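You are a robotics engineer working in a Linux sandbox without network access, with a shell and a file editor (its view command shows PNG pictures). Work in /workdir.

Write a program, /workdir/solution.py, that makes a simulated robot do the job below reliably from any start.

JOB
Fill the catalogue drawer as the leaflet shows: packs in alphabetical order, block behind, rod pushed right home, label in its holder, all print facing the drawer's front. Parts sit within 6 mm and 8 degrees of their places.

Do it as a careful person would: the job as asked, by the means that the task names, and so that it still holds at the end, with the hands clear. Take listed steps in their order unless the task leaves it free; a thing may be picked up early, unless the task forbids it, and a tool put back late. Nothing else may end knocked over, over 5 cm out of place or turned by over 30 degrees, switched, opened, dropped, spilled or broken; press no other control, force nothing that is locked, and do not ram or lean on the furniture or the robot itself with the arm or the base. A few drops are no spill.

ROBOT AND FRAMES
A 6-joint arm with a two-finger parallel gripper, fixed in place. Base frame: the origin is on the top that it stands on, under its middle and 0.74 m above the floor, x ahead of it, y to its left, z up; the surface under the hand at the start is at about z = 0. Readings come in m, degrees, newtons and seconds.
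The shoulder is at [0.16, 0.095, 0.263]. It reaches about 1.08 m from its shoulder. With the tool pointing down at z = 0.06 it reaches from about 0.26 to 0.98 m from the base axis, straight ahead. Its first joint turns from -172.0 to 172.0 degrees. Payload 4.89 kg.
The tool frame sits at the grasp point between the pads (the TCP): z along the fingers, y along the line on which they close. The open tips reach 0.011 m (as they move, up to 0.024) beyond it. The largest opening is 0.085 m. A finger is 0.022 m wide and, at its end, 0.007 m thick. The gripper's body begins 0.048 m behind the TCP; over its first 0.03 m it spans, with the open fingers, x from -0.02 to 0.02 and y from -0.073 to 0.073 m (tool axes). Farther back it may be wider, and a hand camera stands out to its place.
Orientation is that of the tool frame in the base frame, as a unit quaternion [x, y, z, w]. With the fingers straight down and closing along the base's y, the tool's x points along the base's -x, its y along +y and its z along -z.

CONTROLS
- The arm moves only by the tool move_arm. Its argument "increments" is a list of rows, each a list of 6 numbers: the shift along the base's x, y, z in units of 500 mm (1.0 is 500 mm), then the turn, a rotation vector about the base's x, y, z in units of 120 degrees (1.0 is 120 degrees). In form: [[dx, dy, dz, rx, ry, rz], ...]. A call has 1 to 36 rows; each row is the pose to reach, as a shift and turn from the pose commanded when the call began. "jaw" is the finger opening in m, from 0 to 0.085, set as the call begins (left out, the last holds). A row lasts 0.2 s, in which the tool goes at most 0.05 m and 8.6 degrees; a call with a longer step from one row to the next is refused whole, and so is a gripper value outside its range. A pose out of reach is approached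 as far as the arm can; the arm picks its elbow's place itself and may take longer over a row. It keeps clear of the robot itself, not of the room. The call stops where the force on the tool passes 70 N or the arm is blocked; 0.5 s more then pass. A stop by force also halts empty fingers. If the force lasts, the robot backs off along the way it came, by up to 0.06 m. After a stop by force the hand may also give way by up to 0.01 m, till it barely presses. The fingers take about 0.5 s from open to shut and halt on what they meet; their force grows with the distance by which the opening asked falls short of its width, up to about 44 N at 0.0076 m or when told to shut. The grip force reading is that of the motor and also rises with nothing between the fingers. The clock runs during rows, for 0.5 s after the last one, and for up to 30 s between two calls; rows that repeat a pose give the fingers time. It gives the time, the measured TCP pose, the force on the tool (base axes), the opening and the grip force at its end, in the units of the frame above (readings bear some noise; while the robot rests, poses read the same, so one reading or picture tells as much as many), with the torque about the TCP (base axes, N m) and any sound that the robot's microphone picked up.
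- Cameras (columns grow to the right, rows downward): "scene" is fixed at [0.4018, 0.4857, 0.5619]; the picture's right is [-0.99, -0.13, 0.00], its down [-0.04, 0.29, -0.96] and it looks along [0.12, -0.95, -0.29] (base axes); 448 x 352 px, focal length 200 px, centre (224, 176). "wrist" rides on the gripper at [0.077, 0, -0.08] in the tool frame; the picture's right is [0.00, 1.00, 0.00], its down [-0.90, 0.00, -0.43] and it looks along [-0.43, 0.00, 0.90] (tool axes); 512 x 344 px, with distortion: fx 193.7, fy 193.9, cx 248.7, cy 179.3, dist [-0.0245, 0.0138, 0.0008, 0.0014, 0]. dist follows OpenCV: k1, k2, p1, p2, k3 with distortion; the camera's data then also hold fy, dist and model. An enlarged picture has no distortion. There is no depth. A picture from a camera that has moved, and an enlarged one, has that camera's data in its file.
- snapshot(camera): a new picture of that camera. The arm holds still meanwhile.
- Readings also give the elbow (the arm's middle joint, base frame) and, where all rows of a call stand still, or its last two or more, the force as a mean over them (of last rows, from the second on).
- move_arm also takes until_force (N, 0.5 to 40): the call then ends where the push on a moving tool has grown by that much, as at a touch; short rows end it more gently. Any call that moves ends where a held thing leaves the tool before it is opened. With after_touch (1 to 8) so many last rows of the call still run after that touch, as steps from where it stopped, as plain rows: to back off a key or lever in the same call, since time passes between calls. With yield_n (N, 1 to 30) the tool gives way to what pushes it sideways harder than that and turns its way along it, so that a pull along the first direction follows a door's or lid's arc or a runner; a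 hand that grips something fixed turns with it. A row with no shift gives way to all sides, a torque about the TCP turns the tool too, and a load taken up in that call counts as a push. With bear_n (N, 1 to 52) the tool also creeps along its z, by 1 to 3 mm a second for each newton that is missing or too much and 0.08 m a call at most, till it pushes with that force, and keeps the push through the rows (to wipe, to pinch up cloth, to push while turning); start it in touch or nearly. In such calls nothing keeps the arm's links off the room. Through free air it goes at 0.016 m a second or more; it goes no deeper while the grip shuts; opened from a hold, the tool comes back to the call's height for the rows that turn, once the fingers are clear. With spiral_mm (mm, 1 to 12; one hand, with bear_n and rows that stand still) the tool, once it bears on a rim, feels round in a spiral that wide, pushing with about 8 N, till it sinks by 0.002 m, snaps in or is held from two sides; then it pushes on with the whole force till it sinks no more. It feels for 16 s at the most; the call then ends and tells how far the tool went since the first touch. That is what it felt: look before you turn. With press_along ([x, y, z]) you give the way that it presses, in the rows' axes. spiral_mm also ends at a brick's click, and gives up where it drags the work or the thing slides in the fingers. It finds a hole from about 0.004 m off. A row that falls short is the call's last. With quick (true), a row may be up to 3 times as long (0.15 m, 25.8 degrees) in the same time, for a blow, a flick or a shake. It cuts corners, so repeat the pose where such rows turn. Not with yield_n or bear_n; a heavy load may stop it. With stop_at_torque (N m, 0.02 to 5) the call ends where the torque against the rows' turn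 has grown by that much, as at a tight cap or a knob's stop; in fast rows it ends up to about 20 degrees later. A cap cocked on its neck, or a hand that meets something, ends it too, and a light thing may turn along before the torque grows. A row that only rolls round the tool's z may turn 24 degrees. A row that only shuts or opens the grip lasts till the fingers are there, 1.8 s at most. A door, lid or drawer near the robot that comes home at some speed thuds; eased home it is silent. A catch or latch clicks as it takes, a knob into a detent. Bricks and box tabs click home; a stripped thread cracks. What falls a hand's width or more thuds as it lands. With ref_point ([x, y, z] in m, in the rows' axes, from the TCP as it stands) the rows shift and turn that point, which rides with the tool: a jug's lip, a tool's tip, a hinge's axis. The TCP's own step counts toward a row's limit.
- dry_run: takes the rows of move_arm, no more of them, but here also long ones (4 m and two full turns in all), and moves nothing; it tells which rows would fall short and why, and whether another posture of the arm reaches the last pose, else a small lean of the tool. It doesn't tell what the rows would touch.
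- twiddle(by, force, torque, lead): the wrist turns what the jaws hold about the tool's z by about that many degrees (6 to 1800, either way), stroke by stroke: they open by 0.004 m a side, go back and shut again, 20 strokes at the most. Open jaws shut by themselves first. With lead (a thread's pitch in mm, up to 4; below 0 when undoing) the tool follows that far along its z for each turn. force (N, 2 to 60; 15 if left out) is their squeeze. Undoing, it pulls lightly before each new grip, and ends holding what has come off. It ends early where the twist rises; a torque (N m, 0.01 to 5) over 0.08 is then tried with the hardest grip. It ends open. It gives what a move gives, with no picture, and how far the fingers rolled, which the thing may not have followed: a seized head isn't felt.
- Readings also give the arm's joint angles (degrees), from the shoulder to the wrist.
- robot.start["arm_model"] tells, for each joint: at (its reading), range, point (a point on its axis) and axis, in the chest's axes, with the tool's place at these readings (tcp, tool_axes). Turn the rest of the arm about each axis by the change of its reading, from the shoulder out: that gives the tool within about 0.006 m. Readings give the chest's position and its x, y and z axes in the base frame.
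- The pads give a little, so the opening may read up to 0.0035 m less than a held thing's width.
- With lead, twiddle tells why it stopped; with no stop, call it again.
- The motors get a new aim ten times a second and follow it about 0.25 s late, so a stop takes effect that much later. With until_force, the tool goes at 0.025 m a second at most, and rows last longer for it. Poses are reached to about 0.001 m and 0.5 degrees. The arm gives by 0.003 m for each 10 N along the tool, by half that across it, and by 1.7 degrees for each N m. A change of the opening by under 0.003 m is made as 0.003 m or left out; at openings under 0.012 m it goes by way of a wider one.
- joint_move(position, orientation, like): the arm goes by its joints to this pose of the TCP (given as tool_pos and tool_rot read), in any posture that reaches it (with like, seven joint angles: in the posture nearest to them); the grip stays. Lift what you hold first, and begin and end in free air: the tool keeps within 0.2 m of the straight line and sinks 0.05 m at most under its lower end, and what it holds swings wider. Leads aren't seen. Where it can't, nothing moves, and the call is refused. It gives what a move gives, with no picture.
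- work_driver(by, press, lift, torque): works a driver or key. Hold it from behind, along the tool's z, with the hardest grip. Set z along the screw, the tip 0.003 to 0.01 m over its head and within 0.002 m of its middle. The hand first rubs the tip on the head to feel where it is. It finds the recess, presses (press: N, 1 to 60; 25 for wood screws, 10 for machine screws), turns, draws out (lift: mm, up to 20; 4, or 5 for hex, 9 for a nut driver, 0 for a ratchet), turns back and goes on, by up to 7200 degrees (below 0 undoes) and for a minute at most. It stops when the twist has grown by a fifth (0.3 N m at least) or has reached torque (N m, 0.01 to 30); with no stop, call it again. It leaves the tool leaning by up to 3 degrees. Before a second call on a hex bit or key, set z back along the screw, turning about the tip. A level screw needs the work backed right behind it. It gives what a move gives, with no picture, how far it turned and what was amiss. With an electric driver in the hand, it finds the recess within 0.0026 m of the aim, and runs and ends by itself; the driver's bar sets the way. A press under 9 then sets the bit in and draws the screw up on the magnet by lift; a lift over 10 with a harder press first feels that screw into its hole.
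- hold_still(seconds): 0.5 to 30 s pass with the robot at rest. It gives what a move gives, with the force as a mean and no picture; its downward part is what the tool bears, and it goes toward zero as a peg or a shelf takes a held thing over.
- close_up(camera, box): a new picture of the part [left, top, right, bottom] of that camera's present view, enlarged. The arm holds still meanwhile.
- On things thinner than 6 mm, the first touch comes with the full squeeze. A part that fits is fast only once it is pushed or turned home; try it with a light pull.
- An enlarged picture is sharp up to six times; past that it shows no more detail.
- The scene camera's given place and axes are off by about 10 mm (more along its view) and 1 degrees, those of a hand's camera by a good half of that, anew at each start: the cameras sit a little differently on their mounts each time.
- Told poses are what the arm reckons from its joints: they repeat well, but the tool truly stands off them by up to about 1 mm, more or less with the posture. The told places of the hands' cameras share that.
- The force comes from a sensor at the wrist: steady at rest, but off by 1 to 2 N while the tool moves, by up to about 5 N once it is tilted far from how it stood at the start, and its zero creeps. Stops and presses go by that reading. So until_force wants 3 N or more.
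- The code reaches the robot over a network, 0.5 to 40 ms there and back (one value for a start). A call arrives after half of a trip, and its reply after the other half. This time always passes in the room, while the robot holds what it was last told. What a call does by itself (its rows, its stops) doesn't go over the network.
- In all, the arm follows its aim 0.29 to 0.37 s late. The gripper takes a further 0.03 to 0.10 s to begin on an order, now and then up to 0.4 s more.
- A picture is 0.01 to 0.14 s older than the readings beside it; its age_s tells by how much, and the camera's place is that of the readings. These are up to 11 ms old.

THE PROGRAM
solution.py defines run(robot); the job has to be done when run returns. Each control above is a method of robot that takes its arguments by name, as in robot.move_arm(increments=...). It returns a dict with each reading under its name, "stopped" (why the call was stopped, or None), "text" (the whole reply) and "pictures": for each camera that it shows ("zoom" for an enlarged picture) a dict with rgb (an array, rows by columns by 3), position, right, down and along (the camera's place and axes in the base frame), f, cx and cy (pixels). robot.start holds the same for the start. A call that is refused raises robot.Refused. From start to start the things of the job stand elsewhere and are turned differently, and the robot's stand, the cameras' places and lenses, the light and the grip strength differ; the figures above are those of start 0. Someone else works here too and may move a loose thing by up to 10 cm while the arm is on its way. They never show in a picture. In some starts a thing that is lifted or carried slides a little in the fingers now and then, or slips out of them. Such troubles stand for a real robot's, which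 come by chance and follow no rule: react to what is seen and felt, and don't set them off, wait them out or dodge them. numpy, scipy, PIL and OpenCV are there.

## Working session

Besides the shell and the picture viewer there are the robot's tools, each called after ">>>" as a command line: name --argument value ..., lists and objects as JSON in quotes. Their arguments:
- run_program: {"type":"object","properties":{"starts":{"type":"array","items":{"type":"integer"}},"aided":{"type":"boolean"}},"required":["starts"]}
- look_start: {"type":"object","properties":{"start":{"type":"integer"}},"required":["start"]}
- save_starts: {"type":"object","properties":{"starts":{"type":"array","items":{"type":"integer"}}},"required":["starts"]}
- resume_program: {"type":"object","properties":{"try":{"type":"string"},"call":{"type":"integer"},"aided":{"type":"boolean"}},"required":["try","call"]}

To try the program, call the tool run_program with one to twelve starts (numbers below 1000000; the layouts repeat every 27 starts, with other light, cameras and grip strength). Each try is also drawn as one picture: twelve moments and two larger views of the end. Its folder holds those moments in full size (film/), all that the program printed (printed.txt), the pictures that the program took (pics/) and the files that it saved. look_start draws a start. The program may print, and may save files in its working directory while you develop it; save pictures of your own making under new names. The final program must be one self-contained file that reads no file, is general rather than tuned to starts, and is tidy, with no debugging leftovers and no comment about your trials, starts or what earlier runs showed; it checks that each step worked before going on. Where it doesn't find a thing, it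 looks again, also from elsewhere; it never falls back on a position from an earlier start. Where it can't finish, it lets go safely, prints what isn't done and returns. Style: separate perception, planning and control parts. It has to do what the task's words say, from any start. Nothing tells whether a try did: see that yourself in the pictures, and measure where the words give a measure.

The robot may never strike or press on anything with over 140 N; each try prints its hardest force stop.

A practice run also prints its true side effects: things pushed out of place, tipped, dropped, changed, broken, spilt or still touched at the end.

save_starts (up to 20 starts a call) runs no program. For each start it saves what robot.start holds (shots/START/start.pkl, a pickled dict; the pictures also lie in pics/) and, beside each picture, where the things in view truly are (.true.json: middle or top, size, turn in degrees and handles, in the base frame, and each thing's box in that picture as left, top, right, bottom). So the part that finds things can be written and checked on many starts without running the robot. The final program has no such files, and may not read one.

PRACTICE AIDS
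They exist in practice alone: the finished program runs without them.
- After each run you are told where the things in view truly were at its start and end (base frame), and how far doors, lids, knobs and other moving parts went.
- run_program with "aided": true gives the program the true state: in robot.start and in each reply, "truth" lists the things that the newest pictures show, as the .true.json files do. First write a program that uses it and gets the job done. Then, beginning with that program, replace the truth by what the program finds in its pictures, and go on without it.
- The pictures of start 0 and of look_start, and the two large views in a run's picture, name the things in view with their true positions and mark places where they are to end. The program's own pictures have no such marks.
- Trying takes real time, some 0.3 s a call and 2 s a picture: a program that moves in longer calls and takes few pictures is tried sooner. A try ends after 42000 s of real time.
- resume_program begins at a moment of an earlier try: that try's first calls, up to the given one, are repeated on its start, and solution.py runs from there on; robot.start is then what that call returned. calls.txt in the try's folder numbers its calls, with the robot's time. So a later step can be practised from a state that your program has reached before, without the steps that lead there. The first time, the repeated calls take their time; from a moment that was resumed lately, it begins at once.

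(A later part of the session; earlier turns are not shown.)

View /workdir/pics/sc.png

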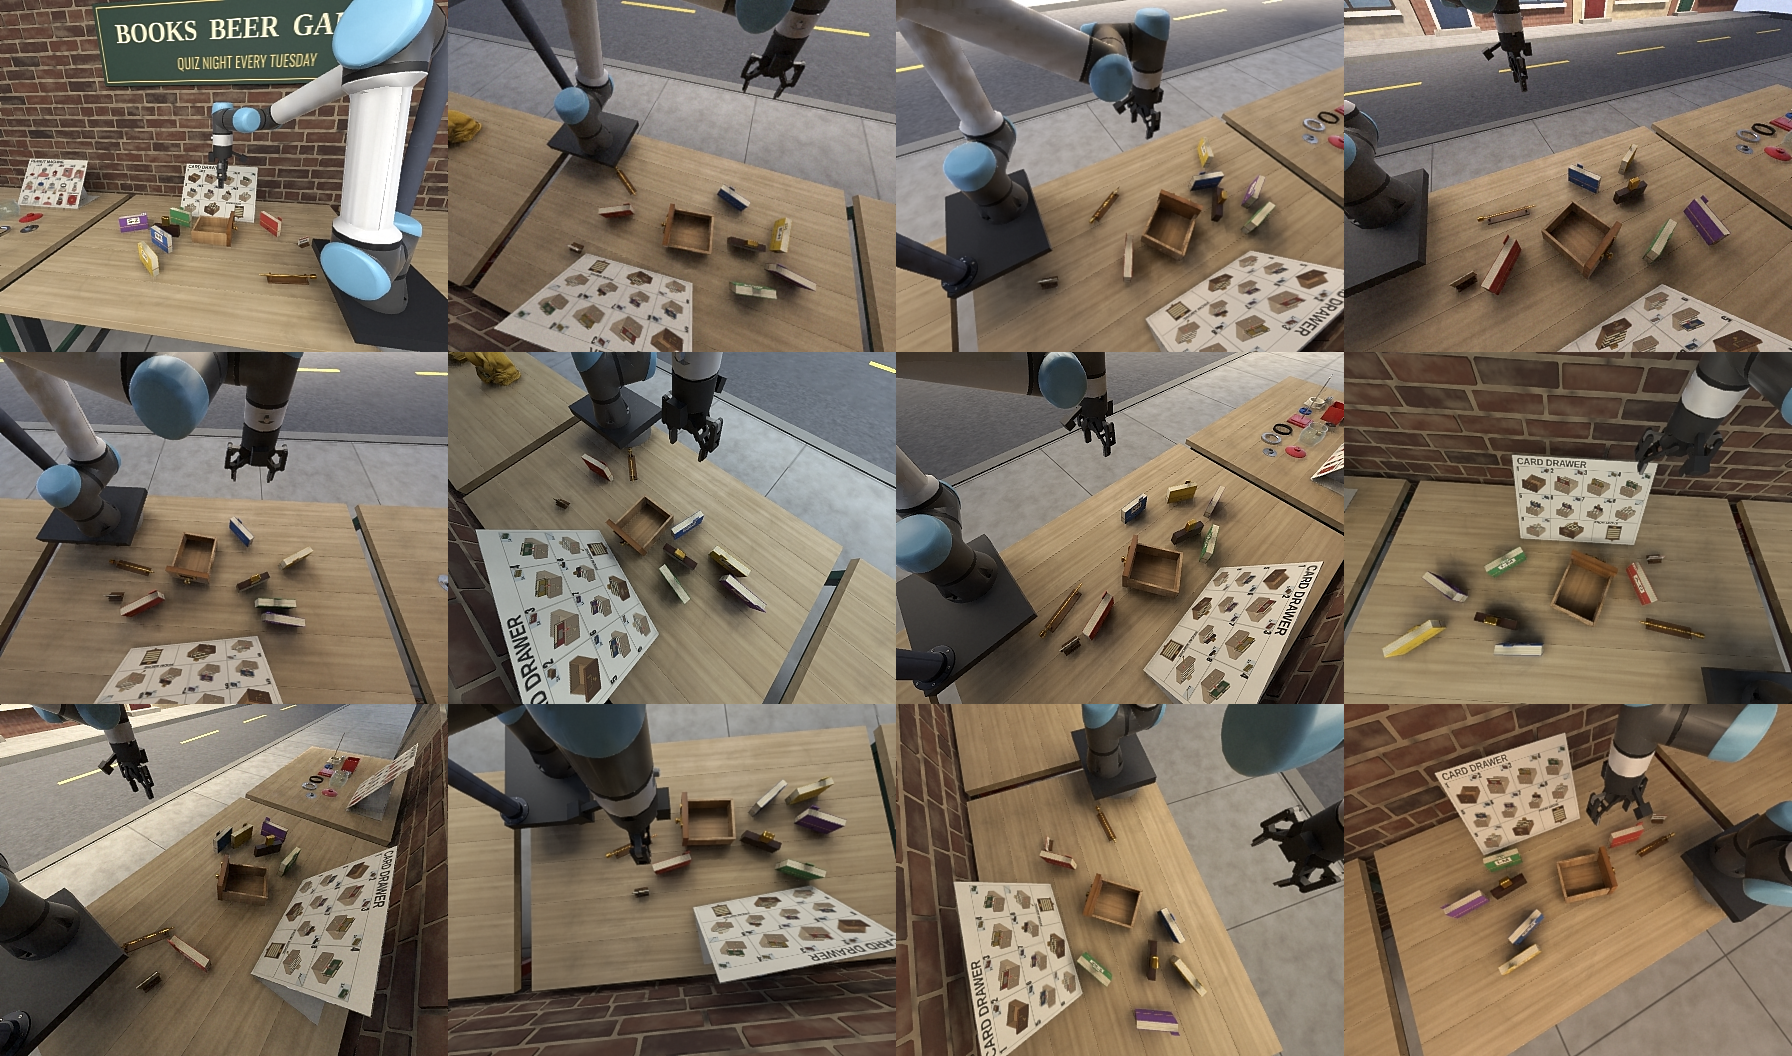

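View /workdir/pics/wr.png

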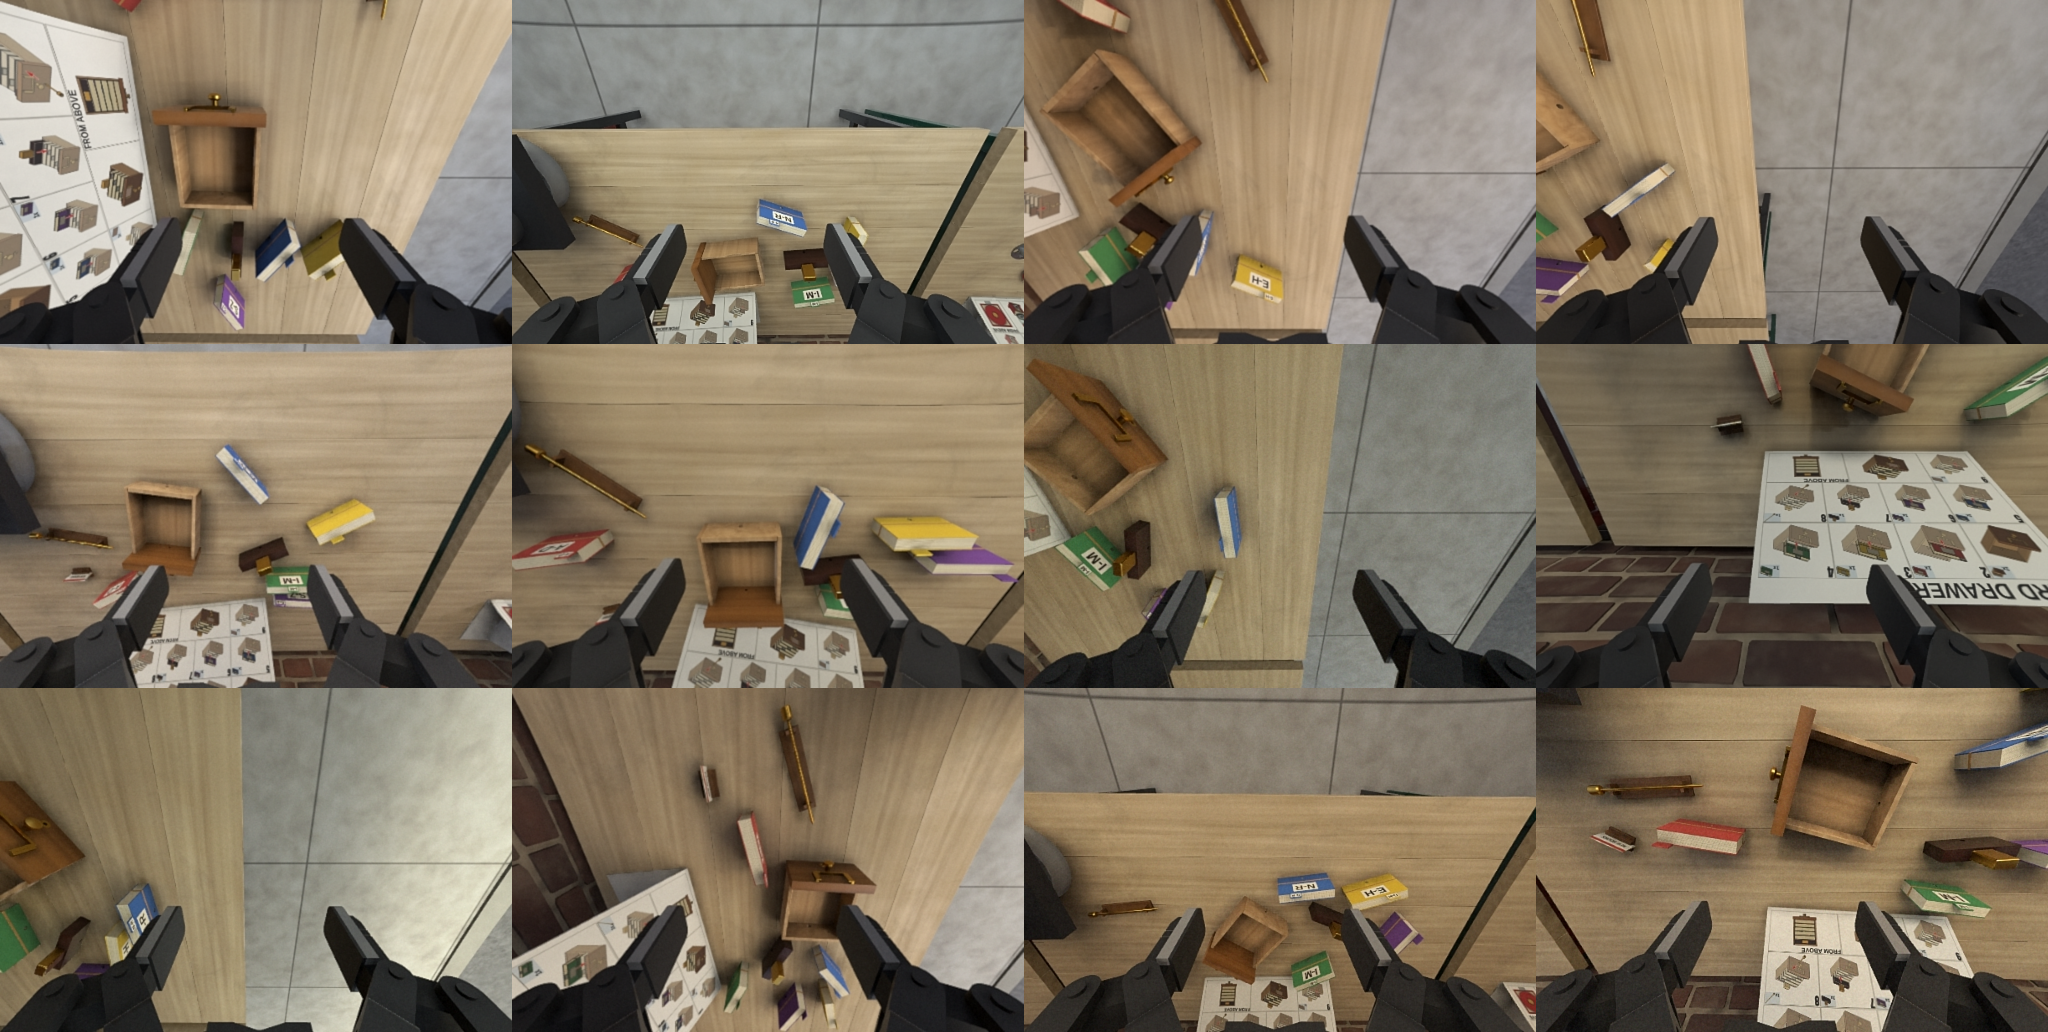

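```bash
cd /workdir; cat > dev/base0.py <<'E'
import numpy as np, cv2, pickle
from scipy.spatial.transform import Rotation as Rot
def unit(v): v=np.array(v,float); return v/np.linalg.norm(v)
class Arm:
    def __init__(s,robot):
        s.r=robot; s.last=robot.start
        s.p=np.array(s.last['tool_pos']); s.R=Rot.from_quat(s.last['tool_rot']).as_matrix()
    def go(s,p,R=None,step=0.048,turn=8.3,**kw):
        p=np.array(p,float); R=s.R if R is None else R
        d=p-s.p; rv=Rot.from_matrix(R@s.R.T).as_rotvec(degrees=True)
        n=max(1,int(np.ceil(np.linalg.norm(d)/step)),int(np.ceil(np.linalg.norm(rv)/turn)))
        n=min(n,36)
        rows=[list(d*k/n/0.5)+list(rv*k/n/120) for k in range(1,n+1)]
        s.last=s.r.move_arm(increments=rows,**kw)
        q=np.array(s.last['tool_pos'])
        if s.last['stopped'] or np.linalg.norm(q-p)>0.005:
            print('short',p,s.last['text'])
            s.p=q; s.R=Rot.from_quat(s.last['tool_rot']).as_matrix()
        else: s.p=p; s.R=R
        return s.last
CAM=np.array([0.077,0,-0.08]); CR=np.array([[0,1,0],[-0.9027,0,-0.4302],[-0.4302,0,0.9027]]).T
def look(target,az,el,dist):
    # camera looks along heading az, dipping by el
    a,e=np.radians([az,el])
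    along=np.array([np.cos(a)*np.cos(e),np.sin(a)*np.cos(e),-np.sin(e)])
    right=np.array([-np.sin(a),np.cos(a),0]); down=np.cross(along,right)
    R=np.array([right,down,along]).T@CR.T
    R=Rot.from_matrix(R).as_matrix()
    return np.array(target)-along*dist-R@CAM,R
def proj(pic,P):
    d=np.array(P)-pic['position']; z=d@pic['along']
    return np.array([d@pic['right']/z*pic['f']+pic['cx'],d@pic['down']/z*pic['f']+pic['cy']])
E
cat dev/base0.py - > solution.py <<'E'
def run(robot):
    A=Arm(robot)
    print(robot.start.keys())
    r=A.go(*look([0.567,-0.58,0.17],-94,48,0.30),jaw=0.085)
    print(r.keys(), r['text'], r['pictures'].keys())
    r=robot.snapshot(camera='wrist'); print(r.keys(), r['text'])
    for box in ([90,40,410,280],[100,50,260,170],[240,50,400,170],[100,150,260,270],[240,150,400,270]):
        r=robot.close_up(camera='wrist',box=box); print(r['text'], {k:(v.shape if k=='rgb' else v) for k,v in r['pictures']['zoom'].items()})
    print(robot.dry_run(increments=[[0.5,0,0,0,0,0],[1.5,0,0,0,0,0]]))
E
```

```text
(no output)
```

>>> run_program --starts '[0]' --aided true

```text
start 0: the program ran to its end; ended at 3 s after 8 calls; force stops 0; side effects: none; picture: runs/004_start0/film.png
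truly, at the start (base frame, m): oak catalogue drawer middle [0.544, -0.336, 0.048], turned -92.0 degrees; red card pack middle [0.288, -0.414, 0.046], turned -53.0 degrees; yellow card pack middle [0.765, -0.104, 0.046], turned 139.0 degrees; green card pack middle [0.744, -0.415, 0.046], turned -21.0 degrees; blue card pack middle [0.766, -0.223, 0.046], turned 147.0 degrees; purple card pack middle [0.955, -0.332, 0.046], turned -156.0 degrees; follower block middle [0.779, -0.309, 0.048], turned 177.0 degrees; brass card rod middle [0.254, -0.103, 0.02], turned -85.0 degrees; drawer label middle [0.151, -0.313, 0.022], turned -149.0 degrees; catalogue leaflet middle [0.567, -0.581, 0.133], turned 176.0 degrees; rod rest middle [0.254, -0.103, 0.012], turned -175.0 degrees
truly, at the end (base frame, m): oak catalogue drawer middle [0.544, -0.336, 0.048], turned -92.0 degrees; red card pack middle [0.288, -0.414, 0.046], turned -53.0 degrees; yellow card pack middle [0.765, -0.104, 0.046], turned 139.0 degrees; green card pack middle [0.744, -0.415, 0.046], turned -21.0 degrees; blue card pack middle [0.766, -0.223, 0.046], turned 147.0 degrees; purple card pack middle [0.955, -0.332, 0.046], turned -156.0 degrees; follower block middle [0.779, -0.309, 0.048], turned 177.0 degrees; brass card rod middle [0.254, -0.103, 0.02], turned -85.0 degrees; drawer label middle [0.151, -0.313, 0.022], turned -149.0 degrees; catalogue leaflet middle [0.567, -0.581, 0.133], turned 176.0 degrees
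, 'age_s': 0.024, 'rgb': (346, 512, 3)}
2.85 times; it has an f, cx and cy of its own {'position': array([ 0.582 , -0.3791,  0.3934]), 'right': array([ 0.9974, -0.0716,  0.0011]), 'down': array([-0.054 , -0.7413,  0.669 ]), 'along': array([-0.047 , -0.6673, -0.7433]), 'f': 551.8, 'cx': 454.5, 'cy': 84.5, 'age_s': 0.044, 'rgb': (346, 512, 3)}
2.86 times; it has an f, cx and cy of its own {'position': array([ 0.5819, -0.379 ,  0.3934]), 'right': array([ 0.9974, -0.0715,  0.0011]), 'down': array([-0.0539, -0.7413,  0.6691]), 'along': array([-0.0469, -0.6674, -0.7432]), 'f': 554.0, 'cx': 50.6, 'cy': 84.7, 'age_s': 0.03, 'rgb': (346, 512, 3)}
{'stopped': None, 'text': 'would fall short: row 2 (row 2: joint 3 at its end (1 is at the shoulder); short by 0.496 m and 0.0 degrees; no clear posture reaches the last pose from here)', 'would fall short': 'row 2 (row 2: joint 3 at its end (1 is at the shoulder); short by 0.496 m and 0.0 degrees; no clear posture reaches the last pose from here)', 'truth': [{'name': 'oak catalogue drawer', 'centre': [0.544, -0.336, 0.048], 'size': [0.152, 0.199, 0.096], 'yaw': -92.0, 'tilt': 0, 'foot_top_z': [0.0, 0.096]}, {'name': 'red card pack', 'centre': [0.288, -0.414, 0.046], 'size': [0.125, 0.024, 0.092], 'yaw': -53.0, 'tilt': 0, 'foot_top_z': [0.0, 0.092]}, {'name': 'yellow card pack', 'centre': [0.765, -0.104, 0.046], 'size': [0.125, 0.024, 0.092], 'yaw': 139.0, 'tilt': 0, 'foot_top_z': [0.0, 0.092]}, {'name': 'green card pack', 'centre': [0.744, -0.415, 0.046], 'size': [0.125, 0.024, 0.092], 'yaw': -21.0, 'tilt': 0, 'foot_top_z': [0.0, 0.092]}, {'name': 'blue card pack', 'centre': [0.766, -0.223, 0.046], 'size': [0.125, 0.024, 0.092], 'yaw': 147.0, 'tilt': 0, 'foot_top_z': [0.0, 0.092]}, {'name': 'purple card pack', 'centre': [0.955, -0.332,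 0.046], 'size': [0.125, 0.024, 0.092], 'yaw': -156.0, 'tilt': 0, 'foot_top_z': [0.0, 0.092]}, {'name': 'follower block', 'centre': [0.779, -0.309, 0.048], 'size': [0.125, 0.024, 0.096], 'yaw': 177.0, 'tilt': 0, 'foot_top_z': [0.0, 0.096]}, {'name': 'brass card rod', 'centre': [0.254, -0.103, 0.02], 'size': [0.016, 0.193, 0.016], 'yaw': -85.0, 'tilt': 0, 'foot_top_z': [0.012, 0.028]}, {'name': 'drawer label', 'centre': [0.151, -0.313, 0.022], 'size': [0.058, 0.002, 0.032], 'yaw': -149.0, 'tilt': 0, 'foot_top_z': [0.006, 0.038]}, {'name': 'catalogue leaflet', 'centre': [0.567, -0.581, 0.133], 'size': [0.42, 0.193, 0.265], 'yaw': 176.0, 'tilt': 0, 'foot_top_z': [0.0, 0.265]}], 'pictures': {}}
```

```bash
cd /workdir; ls -R runs/004_start0; head -c 2500 runs/004_start0/printed.txt; cat runs/004_start0/calls.txt | cut -c1-200
```

```text
runs/004_start0:
calls.txt
film
film.png
pics
printed.txt
solution.py

runs/004_start0/film:
00_0s.png
01_0s.png
02_0s.png
03_0s.png
04_0s.png
05_0s.png
06_3s.png
07_3s.png
08_3s.png
09_3s.png
10_3s.png
11_3s.png

runs/004_start0/pics:
000_scene.json
000_scene.png
000_wrist.json
000_wrist.png
002_wrist.json
002_wrist.png
003_zoom.json
003_zoom.png
004_zoom.json
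004_zoom.png
005_zoom.json
005_zoom.png
006_zoom.json
006_zoom.png
007_zoom.json
007_zoom.png
dict_keys(['stopped', 'text', 'clock', 'tool_pos', 'tool_rot', 'force', 'moment', 'finger_gap', 'grasp_force', 'joint angles', 'elbow', 'chest position', 'chest axes', 'truth', 'pictures', 'arm_model'])
dict_keys(['stopped', 'text', 'clock', 'tool_pos', 'tool_rot', 'force', 'moment', 'finger_gap', 'grasp_force', 'joint angles', 'elbow', "joints allow a turn about the tool's z of", 'chest position', 'chest axes', 'truth', 'pictures']) clock: 3.1
tool_pos: [0.5743, -0.4762, 0.3379]
tool_rot: [0.725, 0.674, -0.105, 0.099]
force: [-0.1, 0.0, 0.1]
moment: [-0.01, -0.06, 0.0]
finger_gap: 0.0851
grasp_force: 0.0
joint angles: [-49.8, 23.6, 0.0, 81.7, 117.3, 101.4, 43.1]
elbow: [0.175, -0.126, 0.6518]
joints allow a turn about the tool's z of: [130.0, -210.0]
chest position: [0.0002, 0.0001, 0.263]
chest axes: [[1.0, 0.0, 0.0], [0.0, 1.0, 0.0], [0.0, 0.0, 1.0]] dict_keys([])
dict_keys(['stopped', 'text', 'taken', 'truth', 'pictures']) taken
1.42 times; it has an f, cx and cy of its own {'position': array([ 0.5821, -0.379 ,  0.3934]), 'right': array([ 0.9974, -0.072 ,  0.0011]), 'down': array([-0.0542, -0.7415,  0.6688]), 'along': array([-0.0473, -0.6671, -0.7435]), 'f': 275.7, 'cx': 254.9, 'cy': 200.8, 'age_s': 0.037, 'rgb': (346, 512, 3)}
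2.84 times; it has an f, cx and cy of its own {'position': array([ 0.5821, -0.379 ,  0.3934]), 'right': array([ 0.9974, -0.0719,  0.0011]), 'down': array([-0.0542, -0.7414,  0.6689]), 'along': array([-0.0472, -0.6672, -0.7434]), 'f': 549.4, 'cx': 454.1, 'cy': 371.7, 'age_s': 0.047, 'rgb': (346, 512, 3)}
2.85 times; it has an f, cx and cy of its own {'position': array([ 0.582 , -0.3791,  0.3934]), 'right': array([ 0.9974, -0.0718,  0.0011]), 'down': array([-0.0541, -0.7414,  0.6689]), 'along': array([-0.0472, -0.6673, -0.7434]), 'f': 552.1, 'cx': 51.4, 'cy': 371.9, 'age_s': 0.024, 'rgb': (346, 512, 3)}
2.85 times; it has an f, cx and cy of its own {'position': array([ 0.582 , -0.3791,  0.3934]), 'right': array([ 0.9974, -0.0716,  0.0011]), 'down': array([-0.054 , -0.7413,  0.669 ]), 'along': array([-0.047 , -0.6673, -0.7433]), 'f': 551.8, 'cx': 454.5, 'cy': 84.5, 'age_s': 0.044, 'rgb': (346, 512, 3)}
2.86 times; it has an f, cx and cy of its own {'position': array([ 0.5819, -0.379 ,  0.3934]), 'right': array([ 0.9974, -0.0715,  0.0011]), 'down': array([-0.0539, -0.7413,  0.6691]), 'along': array([-0.0469, -0.6674, -0.7432]), 'f': 554.0, 'cx': 50.6, 'cy': 84.7, 'age_s': 0.03, 'rgb': (346, 512, 3)}
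{'stopped': None, 'text': 'would 1 3.1 s move_arm
2 3.1 s snapshot
3 3.1 s close_up
4 3.1 s close_up
5 3.1 s close_up
6 3.1 s close_up
7 3.1 s close_up
8 3.2 s dry_run
```

```bash
cd /workdir; cat > dev/mont.py <<'E'
import sys,numpy as np
from PIL import Image
# mont.py out cols rot scale files...
out,cols,rot,sc=sys.argv[1],int(sys.argv[2]),int(sys.argv[3]),float(sys.argv[4]); F=sys.argv[5:]
from PIL import ImageDraw
I=[Image.open(f).convert('RGB').rotate(rot,expand=True) for f in F]
I=[i.resize((int(i.width*sc),int(i.height*sc)),Image.LANCZOS) for i in I]
w=max(i.width for i in I);h=max(i.height for i in I)
M=Image.new('RGB',(w*cols,h*((len(I)+cols-1)//cols)))
for k,i in enumerate(I):
    ImageDraw.Draw(i).text((2,2),F[k].split('/')[-1][:-4],fill=(255,0,255))
    M.paste(i,(k%cols*w,k//cols*h))
M.save(out)
E
P=runs/004_start0/pics; python3 dev/mont.py pics/m.png 2 180 1.5 $P/007_zoom.png $P/006_zoom.png $P/005_zoom.png $P/004_zoom.png
```

```text
(no output)
```

View /workdir/pics/m.png

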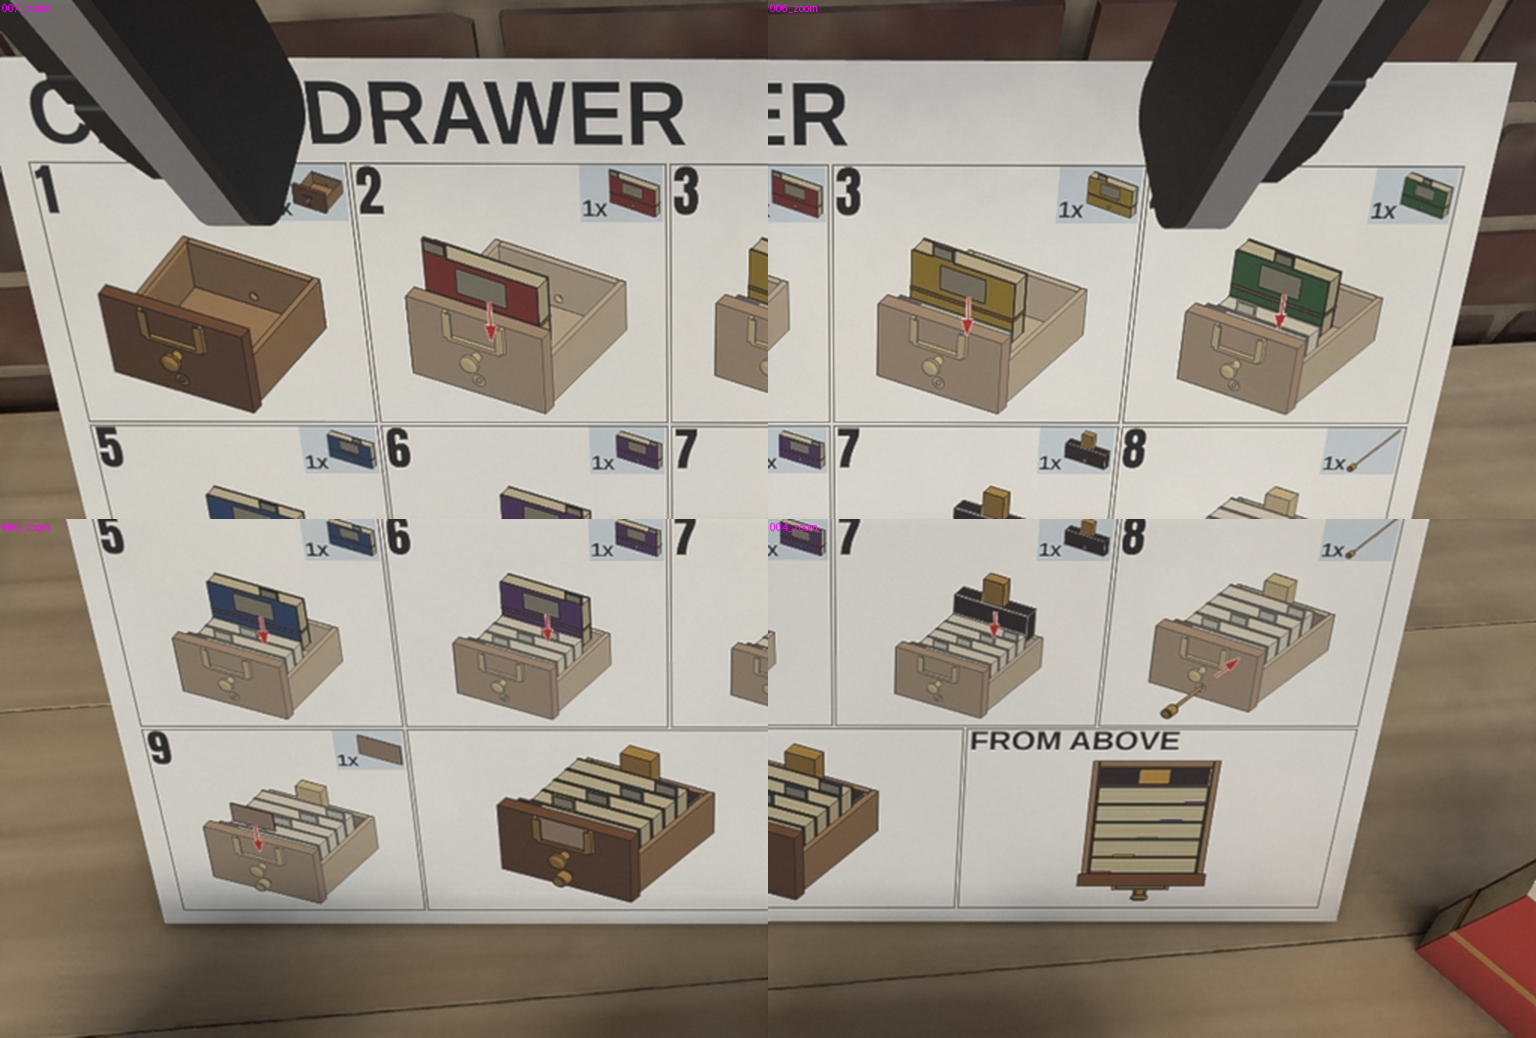

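```bash
cd /workdir; cat dev/base0.py - > solution.py <<'E'
def zoom(robot,A,P,half):
    R=Rot.from_quat(A.last['tool_rot']).as_matrix(); C=R@CR
    pic=dict(position=np.array(A.last['tool_pos'])+R@CAM,right=C[:,0],down=C[:,1],along=C[:,2],f=193.7,cx=248.7,cy=179.3)
    u,v=proj(pic,P); h=half/((np.array(P)-pic['position'])@pic['along'])*193.7
    box=[max(0,u-h),max(0,v-h*.67),min(512,u+h),min(344,v+h*.67)]
    r=robot.close_up(camera='wrist',box=[int(b) for b in box]); print(box,r['text'])
def run(robot):
    A=Arm(robot)
    D=np.array([0.544,-0.336,0.048])
    A.go(*look(D+[0.015,0,0],-2,90,0.26),jaw=0.085); zoom(robot,A,D,0.17)
    A.go(*look([0.468,-0.333,0.09],-2,90,0.16)); zoom(robot,A,[0.468,-0.333,0.09],0.045)
    A.go(*look([0.468,-0.333,0.05],-2,40,0.20)); zoom(robot,A,[0.468,-0.333,0.05],0.09); zoom(robot,A,[0.468,-0.333,0.07],0.04); zoom(robot,A,[0.468,-0.333,0.03],0.04)
    A.go(*look([0.5,-0.333,0.12],-45,50,0.25))
    A.go(*look([0.5,-0.333,0.05],-92,40,0.28)); zoom(robot,A,D,0.13);  zoom(robot,A,[0.468,-0.333,0.05],0.06)
    A.go(*look([0.4,-0.333,0.12],-120,50,0.25))
    P=[0.288,-0.414,0.046]
    A.go(*look(P,-143,40,0.22)); zoom(robot,A,P,0.085)
    A.go(*look(P,-143,90,0.25)); zoom(robot,A,P,0.095)
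    A.go(*look(P,-53,90,0.25)); 
    A.go(*look(P,37,50,0.25)); zoom(robot,A,P,0.085)
    P=[0.151,-0.313,0.022]
    A.go(*look(P,-59,75,0.25)); zoom(robot,A,P,0.05)
    A.go(*look(P,-149,50,0.2)); zoom(robot,A,P,0.04)
    A.go(*look(P,-219,45,0.2)); zoom(robot,A,P,0.04)
    P=[0.254,-0.103,0.02]
    A.go(*look(P,-130,90,0.3)); 
    A.go(*look(P,-85,90,0.22)); zoom(robot,A,P,0.11)
    A.go(*look(P,-85,45,0.22)); zoom(robot,A,P,0.11); zoom(robot,A,[0.18,-0.11,0.02],0.04); zoom(robot,A,[0.33,-0.097,0.02],0.04)
    P=[0.779,-0.309,0.048]
    A.go(*look(P,-93,90,0.25)); zoom(robot,A,P,0.09)
    A.go(*look(P,-93,55,0.25)); zoom(robot,A,P,0.09)
    A.go(*look(P,-3,50,0.25)); zoom(robot,A,P,0.09)
E
```

```text
(no output)
```

>>> run_program --starts '[0]' --aided true

```text
start 0: the program ran to its end; ended at 42 s after 39 calls; force stops 0; side effects: none; picture: runs/005_start0/film.png
truly, at the start (base frame, m): oak catalogue drawer middle [0.544, -0.336, 0.048], turned -92.0 degrees; red card pack middle [0.288, -0.414, 0.046], turned -53.0 degrees; yellow card pack middle [0.765, -0.104, 0.046], turned 139.0 degrees; green card pack middle [0.744, -0.415, 0.046], turned -21.0 degrees; blue card pack middle [0.766, -0.223, 0.046], turned 147.0 degrees; purple card pack middle [0.955, -0.332, 0.046], turned -156.0 degrees; follower block middle [0.779, -0.309, 0.048], turned 177.0 degrees; brass card rod middle [0.254, -0.103, 0.02], turned -85.0 degrees; drawer label middle [0.151, -0.313, 0.022], turned -149.0 degrees; catalogue leaflet middle [0.567, -0.581, 0.133], turned 176.0 degrees; rod rest middle [0.254, -0.103, 0.012], turned -175.0 degrees
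truly, at the end (base frame, m): oak catalogue drawer middle [0.548, -0.239, 0.048], turned -93.0 degrees; red card pack middle [0.288, -0.414, 0.046], turned -53.0 degrees; yellow card pack middle [0.765, -0.104, 0.046], turned 139.0 degrees; green card pack middle [0.744, -0.415, 0.046], turned -21.0 degrees; blue card pack middle [0.766, -0.223, 0.046], turned 147.0 degrees; purple card pack middle [0.955, -0.332, 0.046], turned -156.0 degrees; follower block middle [0.779, -0.309, 0.048], turned 177.0 degrees; brass card rod middle [0.254, -0.103, 0.02], turned -85.0 degrees; drawer label middle [0.151, -0.313, 0.022], turned -149.0 degrees; catalogue leaflet middle [0.567, -0.581, 0.133], turned 176.0 degrees
p.float64(205.63141442116438)] 6.64 times; it has an f, cx and cy of its own
short [ 0.23144268 -0.12988277  0.2146554 ] clock: 30.8
tool_pos: [0.2258, -0.1562, 0.2025]
tool_rot: [0.928, 0.324, 0.157, -0.093]
force: [0.6, 0.5, 0.2]
moment: [-0.09, 0.11, 0.02]
finger_gap: 0.0851
grasp_force: 0.1
joint angles: [-96.5, -35.9, 0.0, 148.2, 94.5, 78.5, 43.2]
elbow: [0.0949, 0.247, 0.607]
out of reach, approached as far as the arm can: row 11 (row 11: the arm would meet the robot's body; short by 0.01 m and 4.0 degrees)
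joints allow a turn about the tool's z of: [0.0, -120.0]
chest position: [0.0002, 0.0001, 0.263]
chest axes: [[1.0, 0.0, 0.0], [0.0, 1.0, 0.0], [0.0, 0.0, 1.0]]
[np.float64(151.7397029864798), np.float64(114.41131714388281), np.float64(345.9649415811412), np.float64(244.542227002306)] 2.62 times; it has an f, cx and cy of its own
short [ 0.24909669 -0.04695494  0.12588809] clock: 34.1
tool_pos: [0.2537, -0.1043, 0.131]
tool_rot: [0.672, 0.736, 0.056, -0.056]
force: [0.4, -0.3, 0.2]
moment: [0.04, 0.08, 0.01]
finger_gap: 0.0851
grasp_force: 0.0
joint angles: [-69.7, -27.2, 0.0, 157.9, 122.0, 87.3, 14.9]
elbow: [-0.001, 0.185, 0.6411]
out of reach, approached as far as the arm can: row 3 (row 3: the arm would meet the robot's body; short by 0.012 m and 6.0 degrees)
joints allow a turn about the tool's z of: [160.0, 0.0]
chest position: [0.0002, 0.0002, 0.263]
chest axes: [[1.0, 0.0001, 0.0], [-0.0001, 1.0, 0.0], [0.0, 0.0, 1.0]]
[np.float64(147.5915714018346), np.float64(114.1083320432455), np.float64(349.1122007355899), np.float64(249.12715369686154)] 2.51 times; it has an f, cx and cy of its own
[np.float64(143.41487346409346), np.float64(157.42626863856725), np.float64(216.84323245330168), np.float64(206.6232691613368)] 6.93 times; it has an f, cx and cy of its own
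[np.float64(281.4187692375716), np.float64(157.77592168840494), np.float64(354.4324989801552), np.float64(206.69512061593593)] 6.97 times; it has an f, cx and cy of its own
[np.float64(179.43134431477986), np.float64(132.4264755546952), np.float64(318.9513601621388), np.float64(225.9048861724257)] 3.67 times; it has an f, cx and cy of its own
[np.float64(179.39550951079244), np.float64(132.27458259960167), np.float64(318.83041118248104), np.float64(225.69596671963308)] 3.67 times; it has an f, cx and cy of its own
[np.float64(179.36923287213324), np.float64(132.24605912726247), np.float64(318.7113346875886), np.float64(225.60526734361753)] 3.67 times; it has an f, cx and cy of its own
```

```bash
cd /workdir; P=runs/005_start0/pics; F=($(ls $P/*zoom.png)); python3 dev/mont.py pics/m.png 3 0 1.2 ${F[@]:0:9};  python3 dev/mont.py pics/m2.png 3 0 1.2 ${F[@]:9:12}
```

```text
(no output)
```

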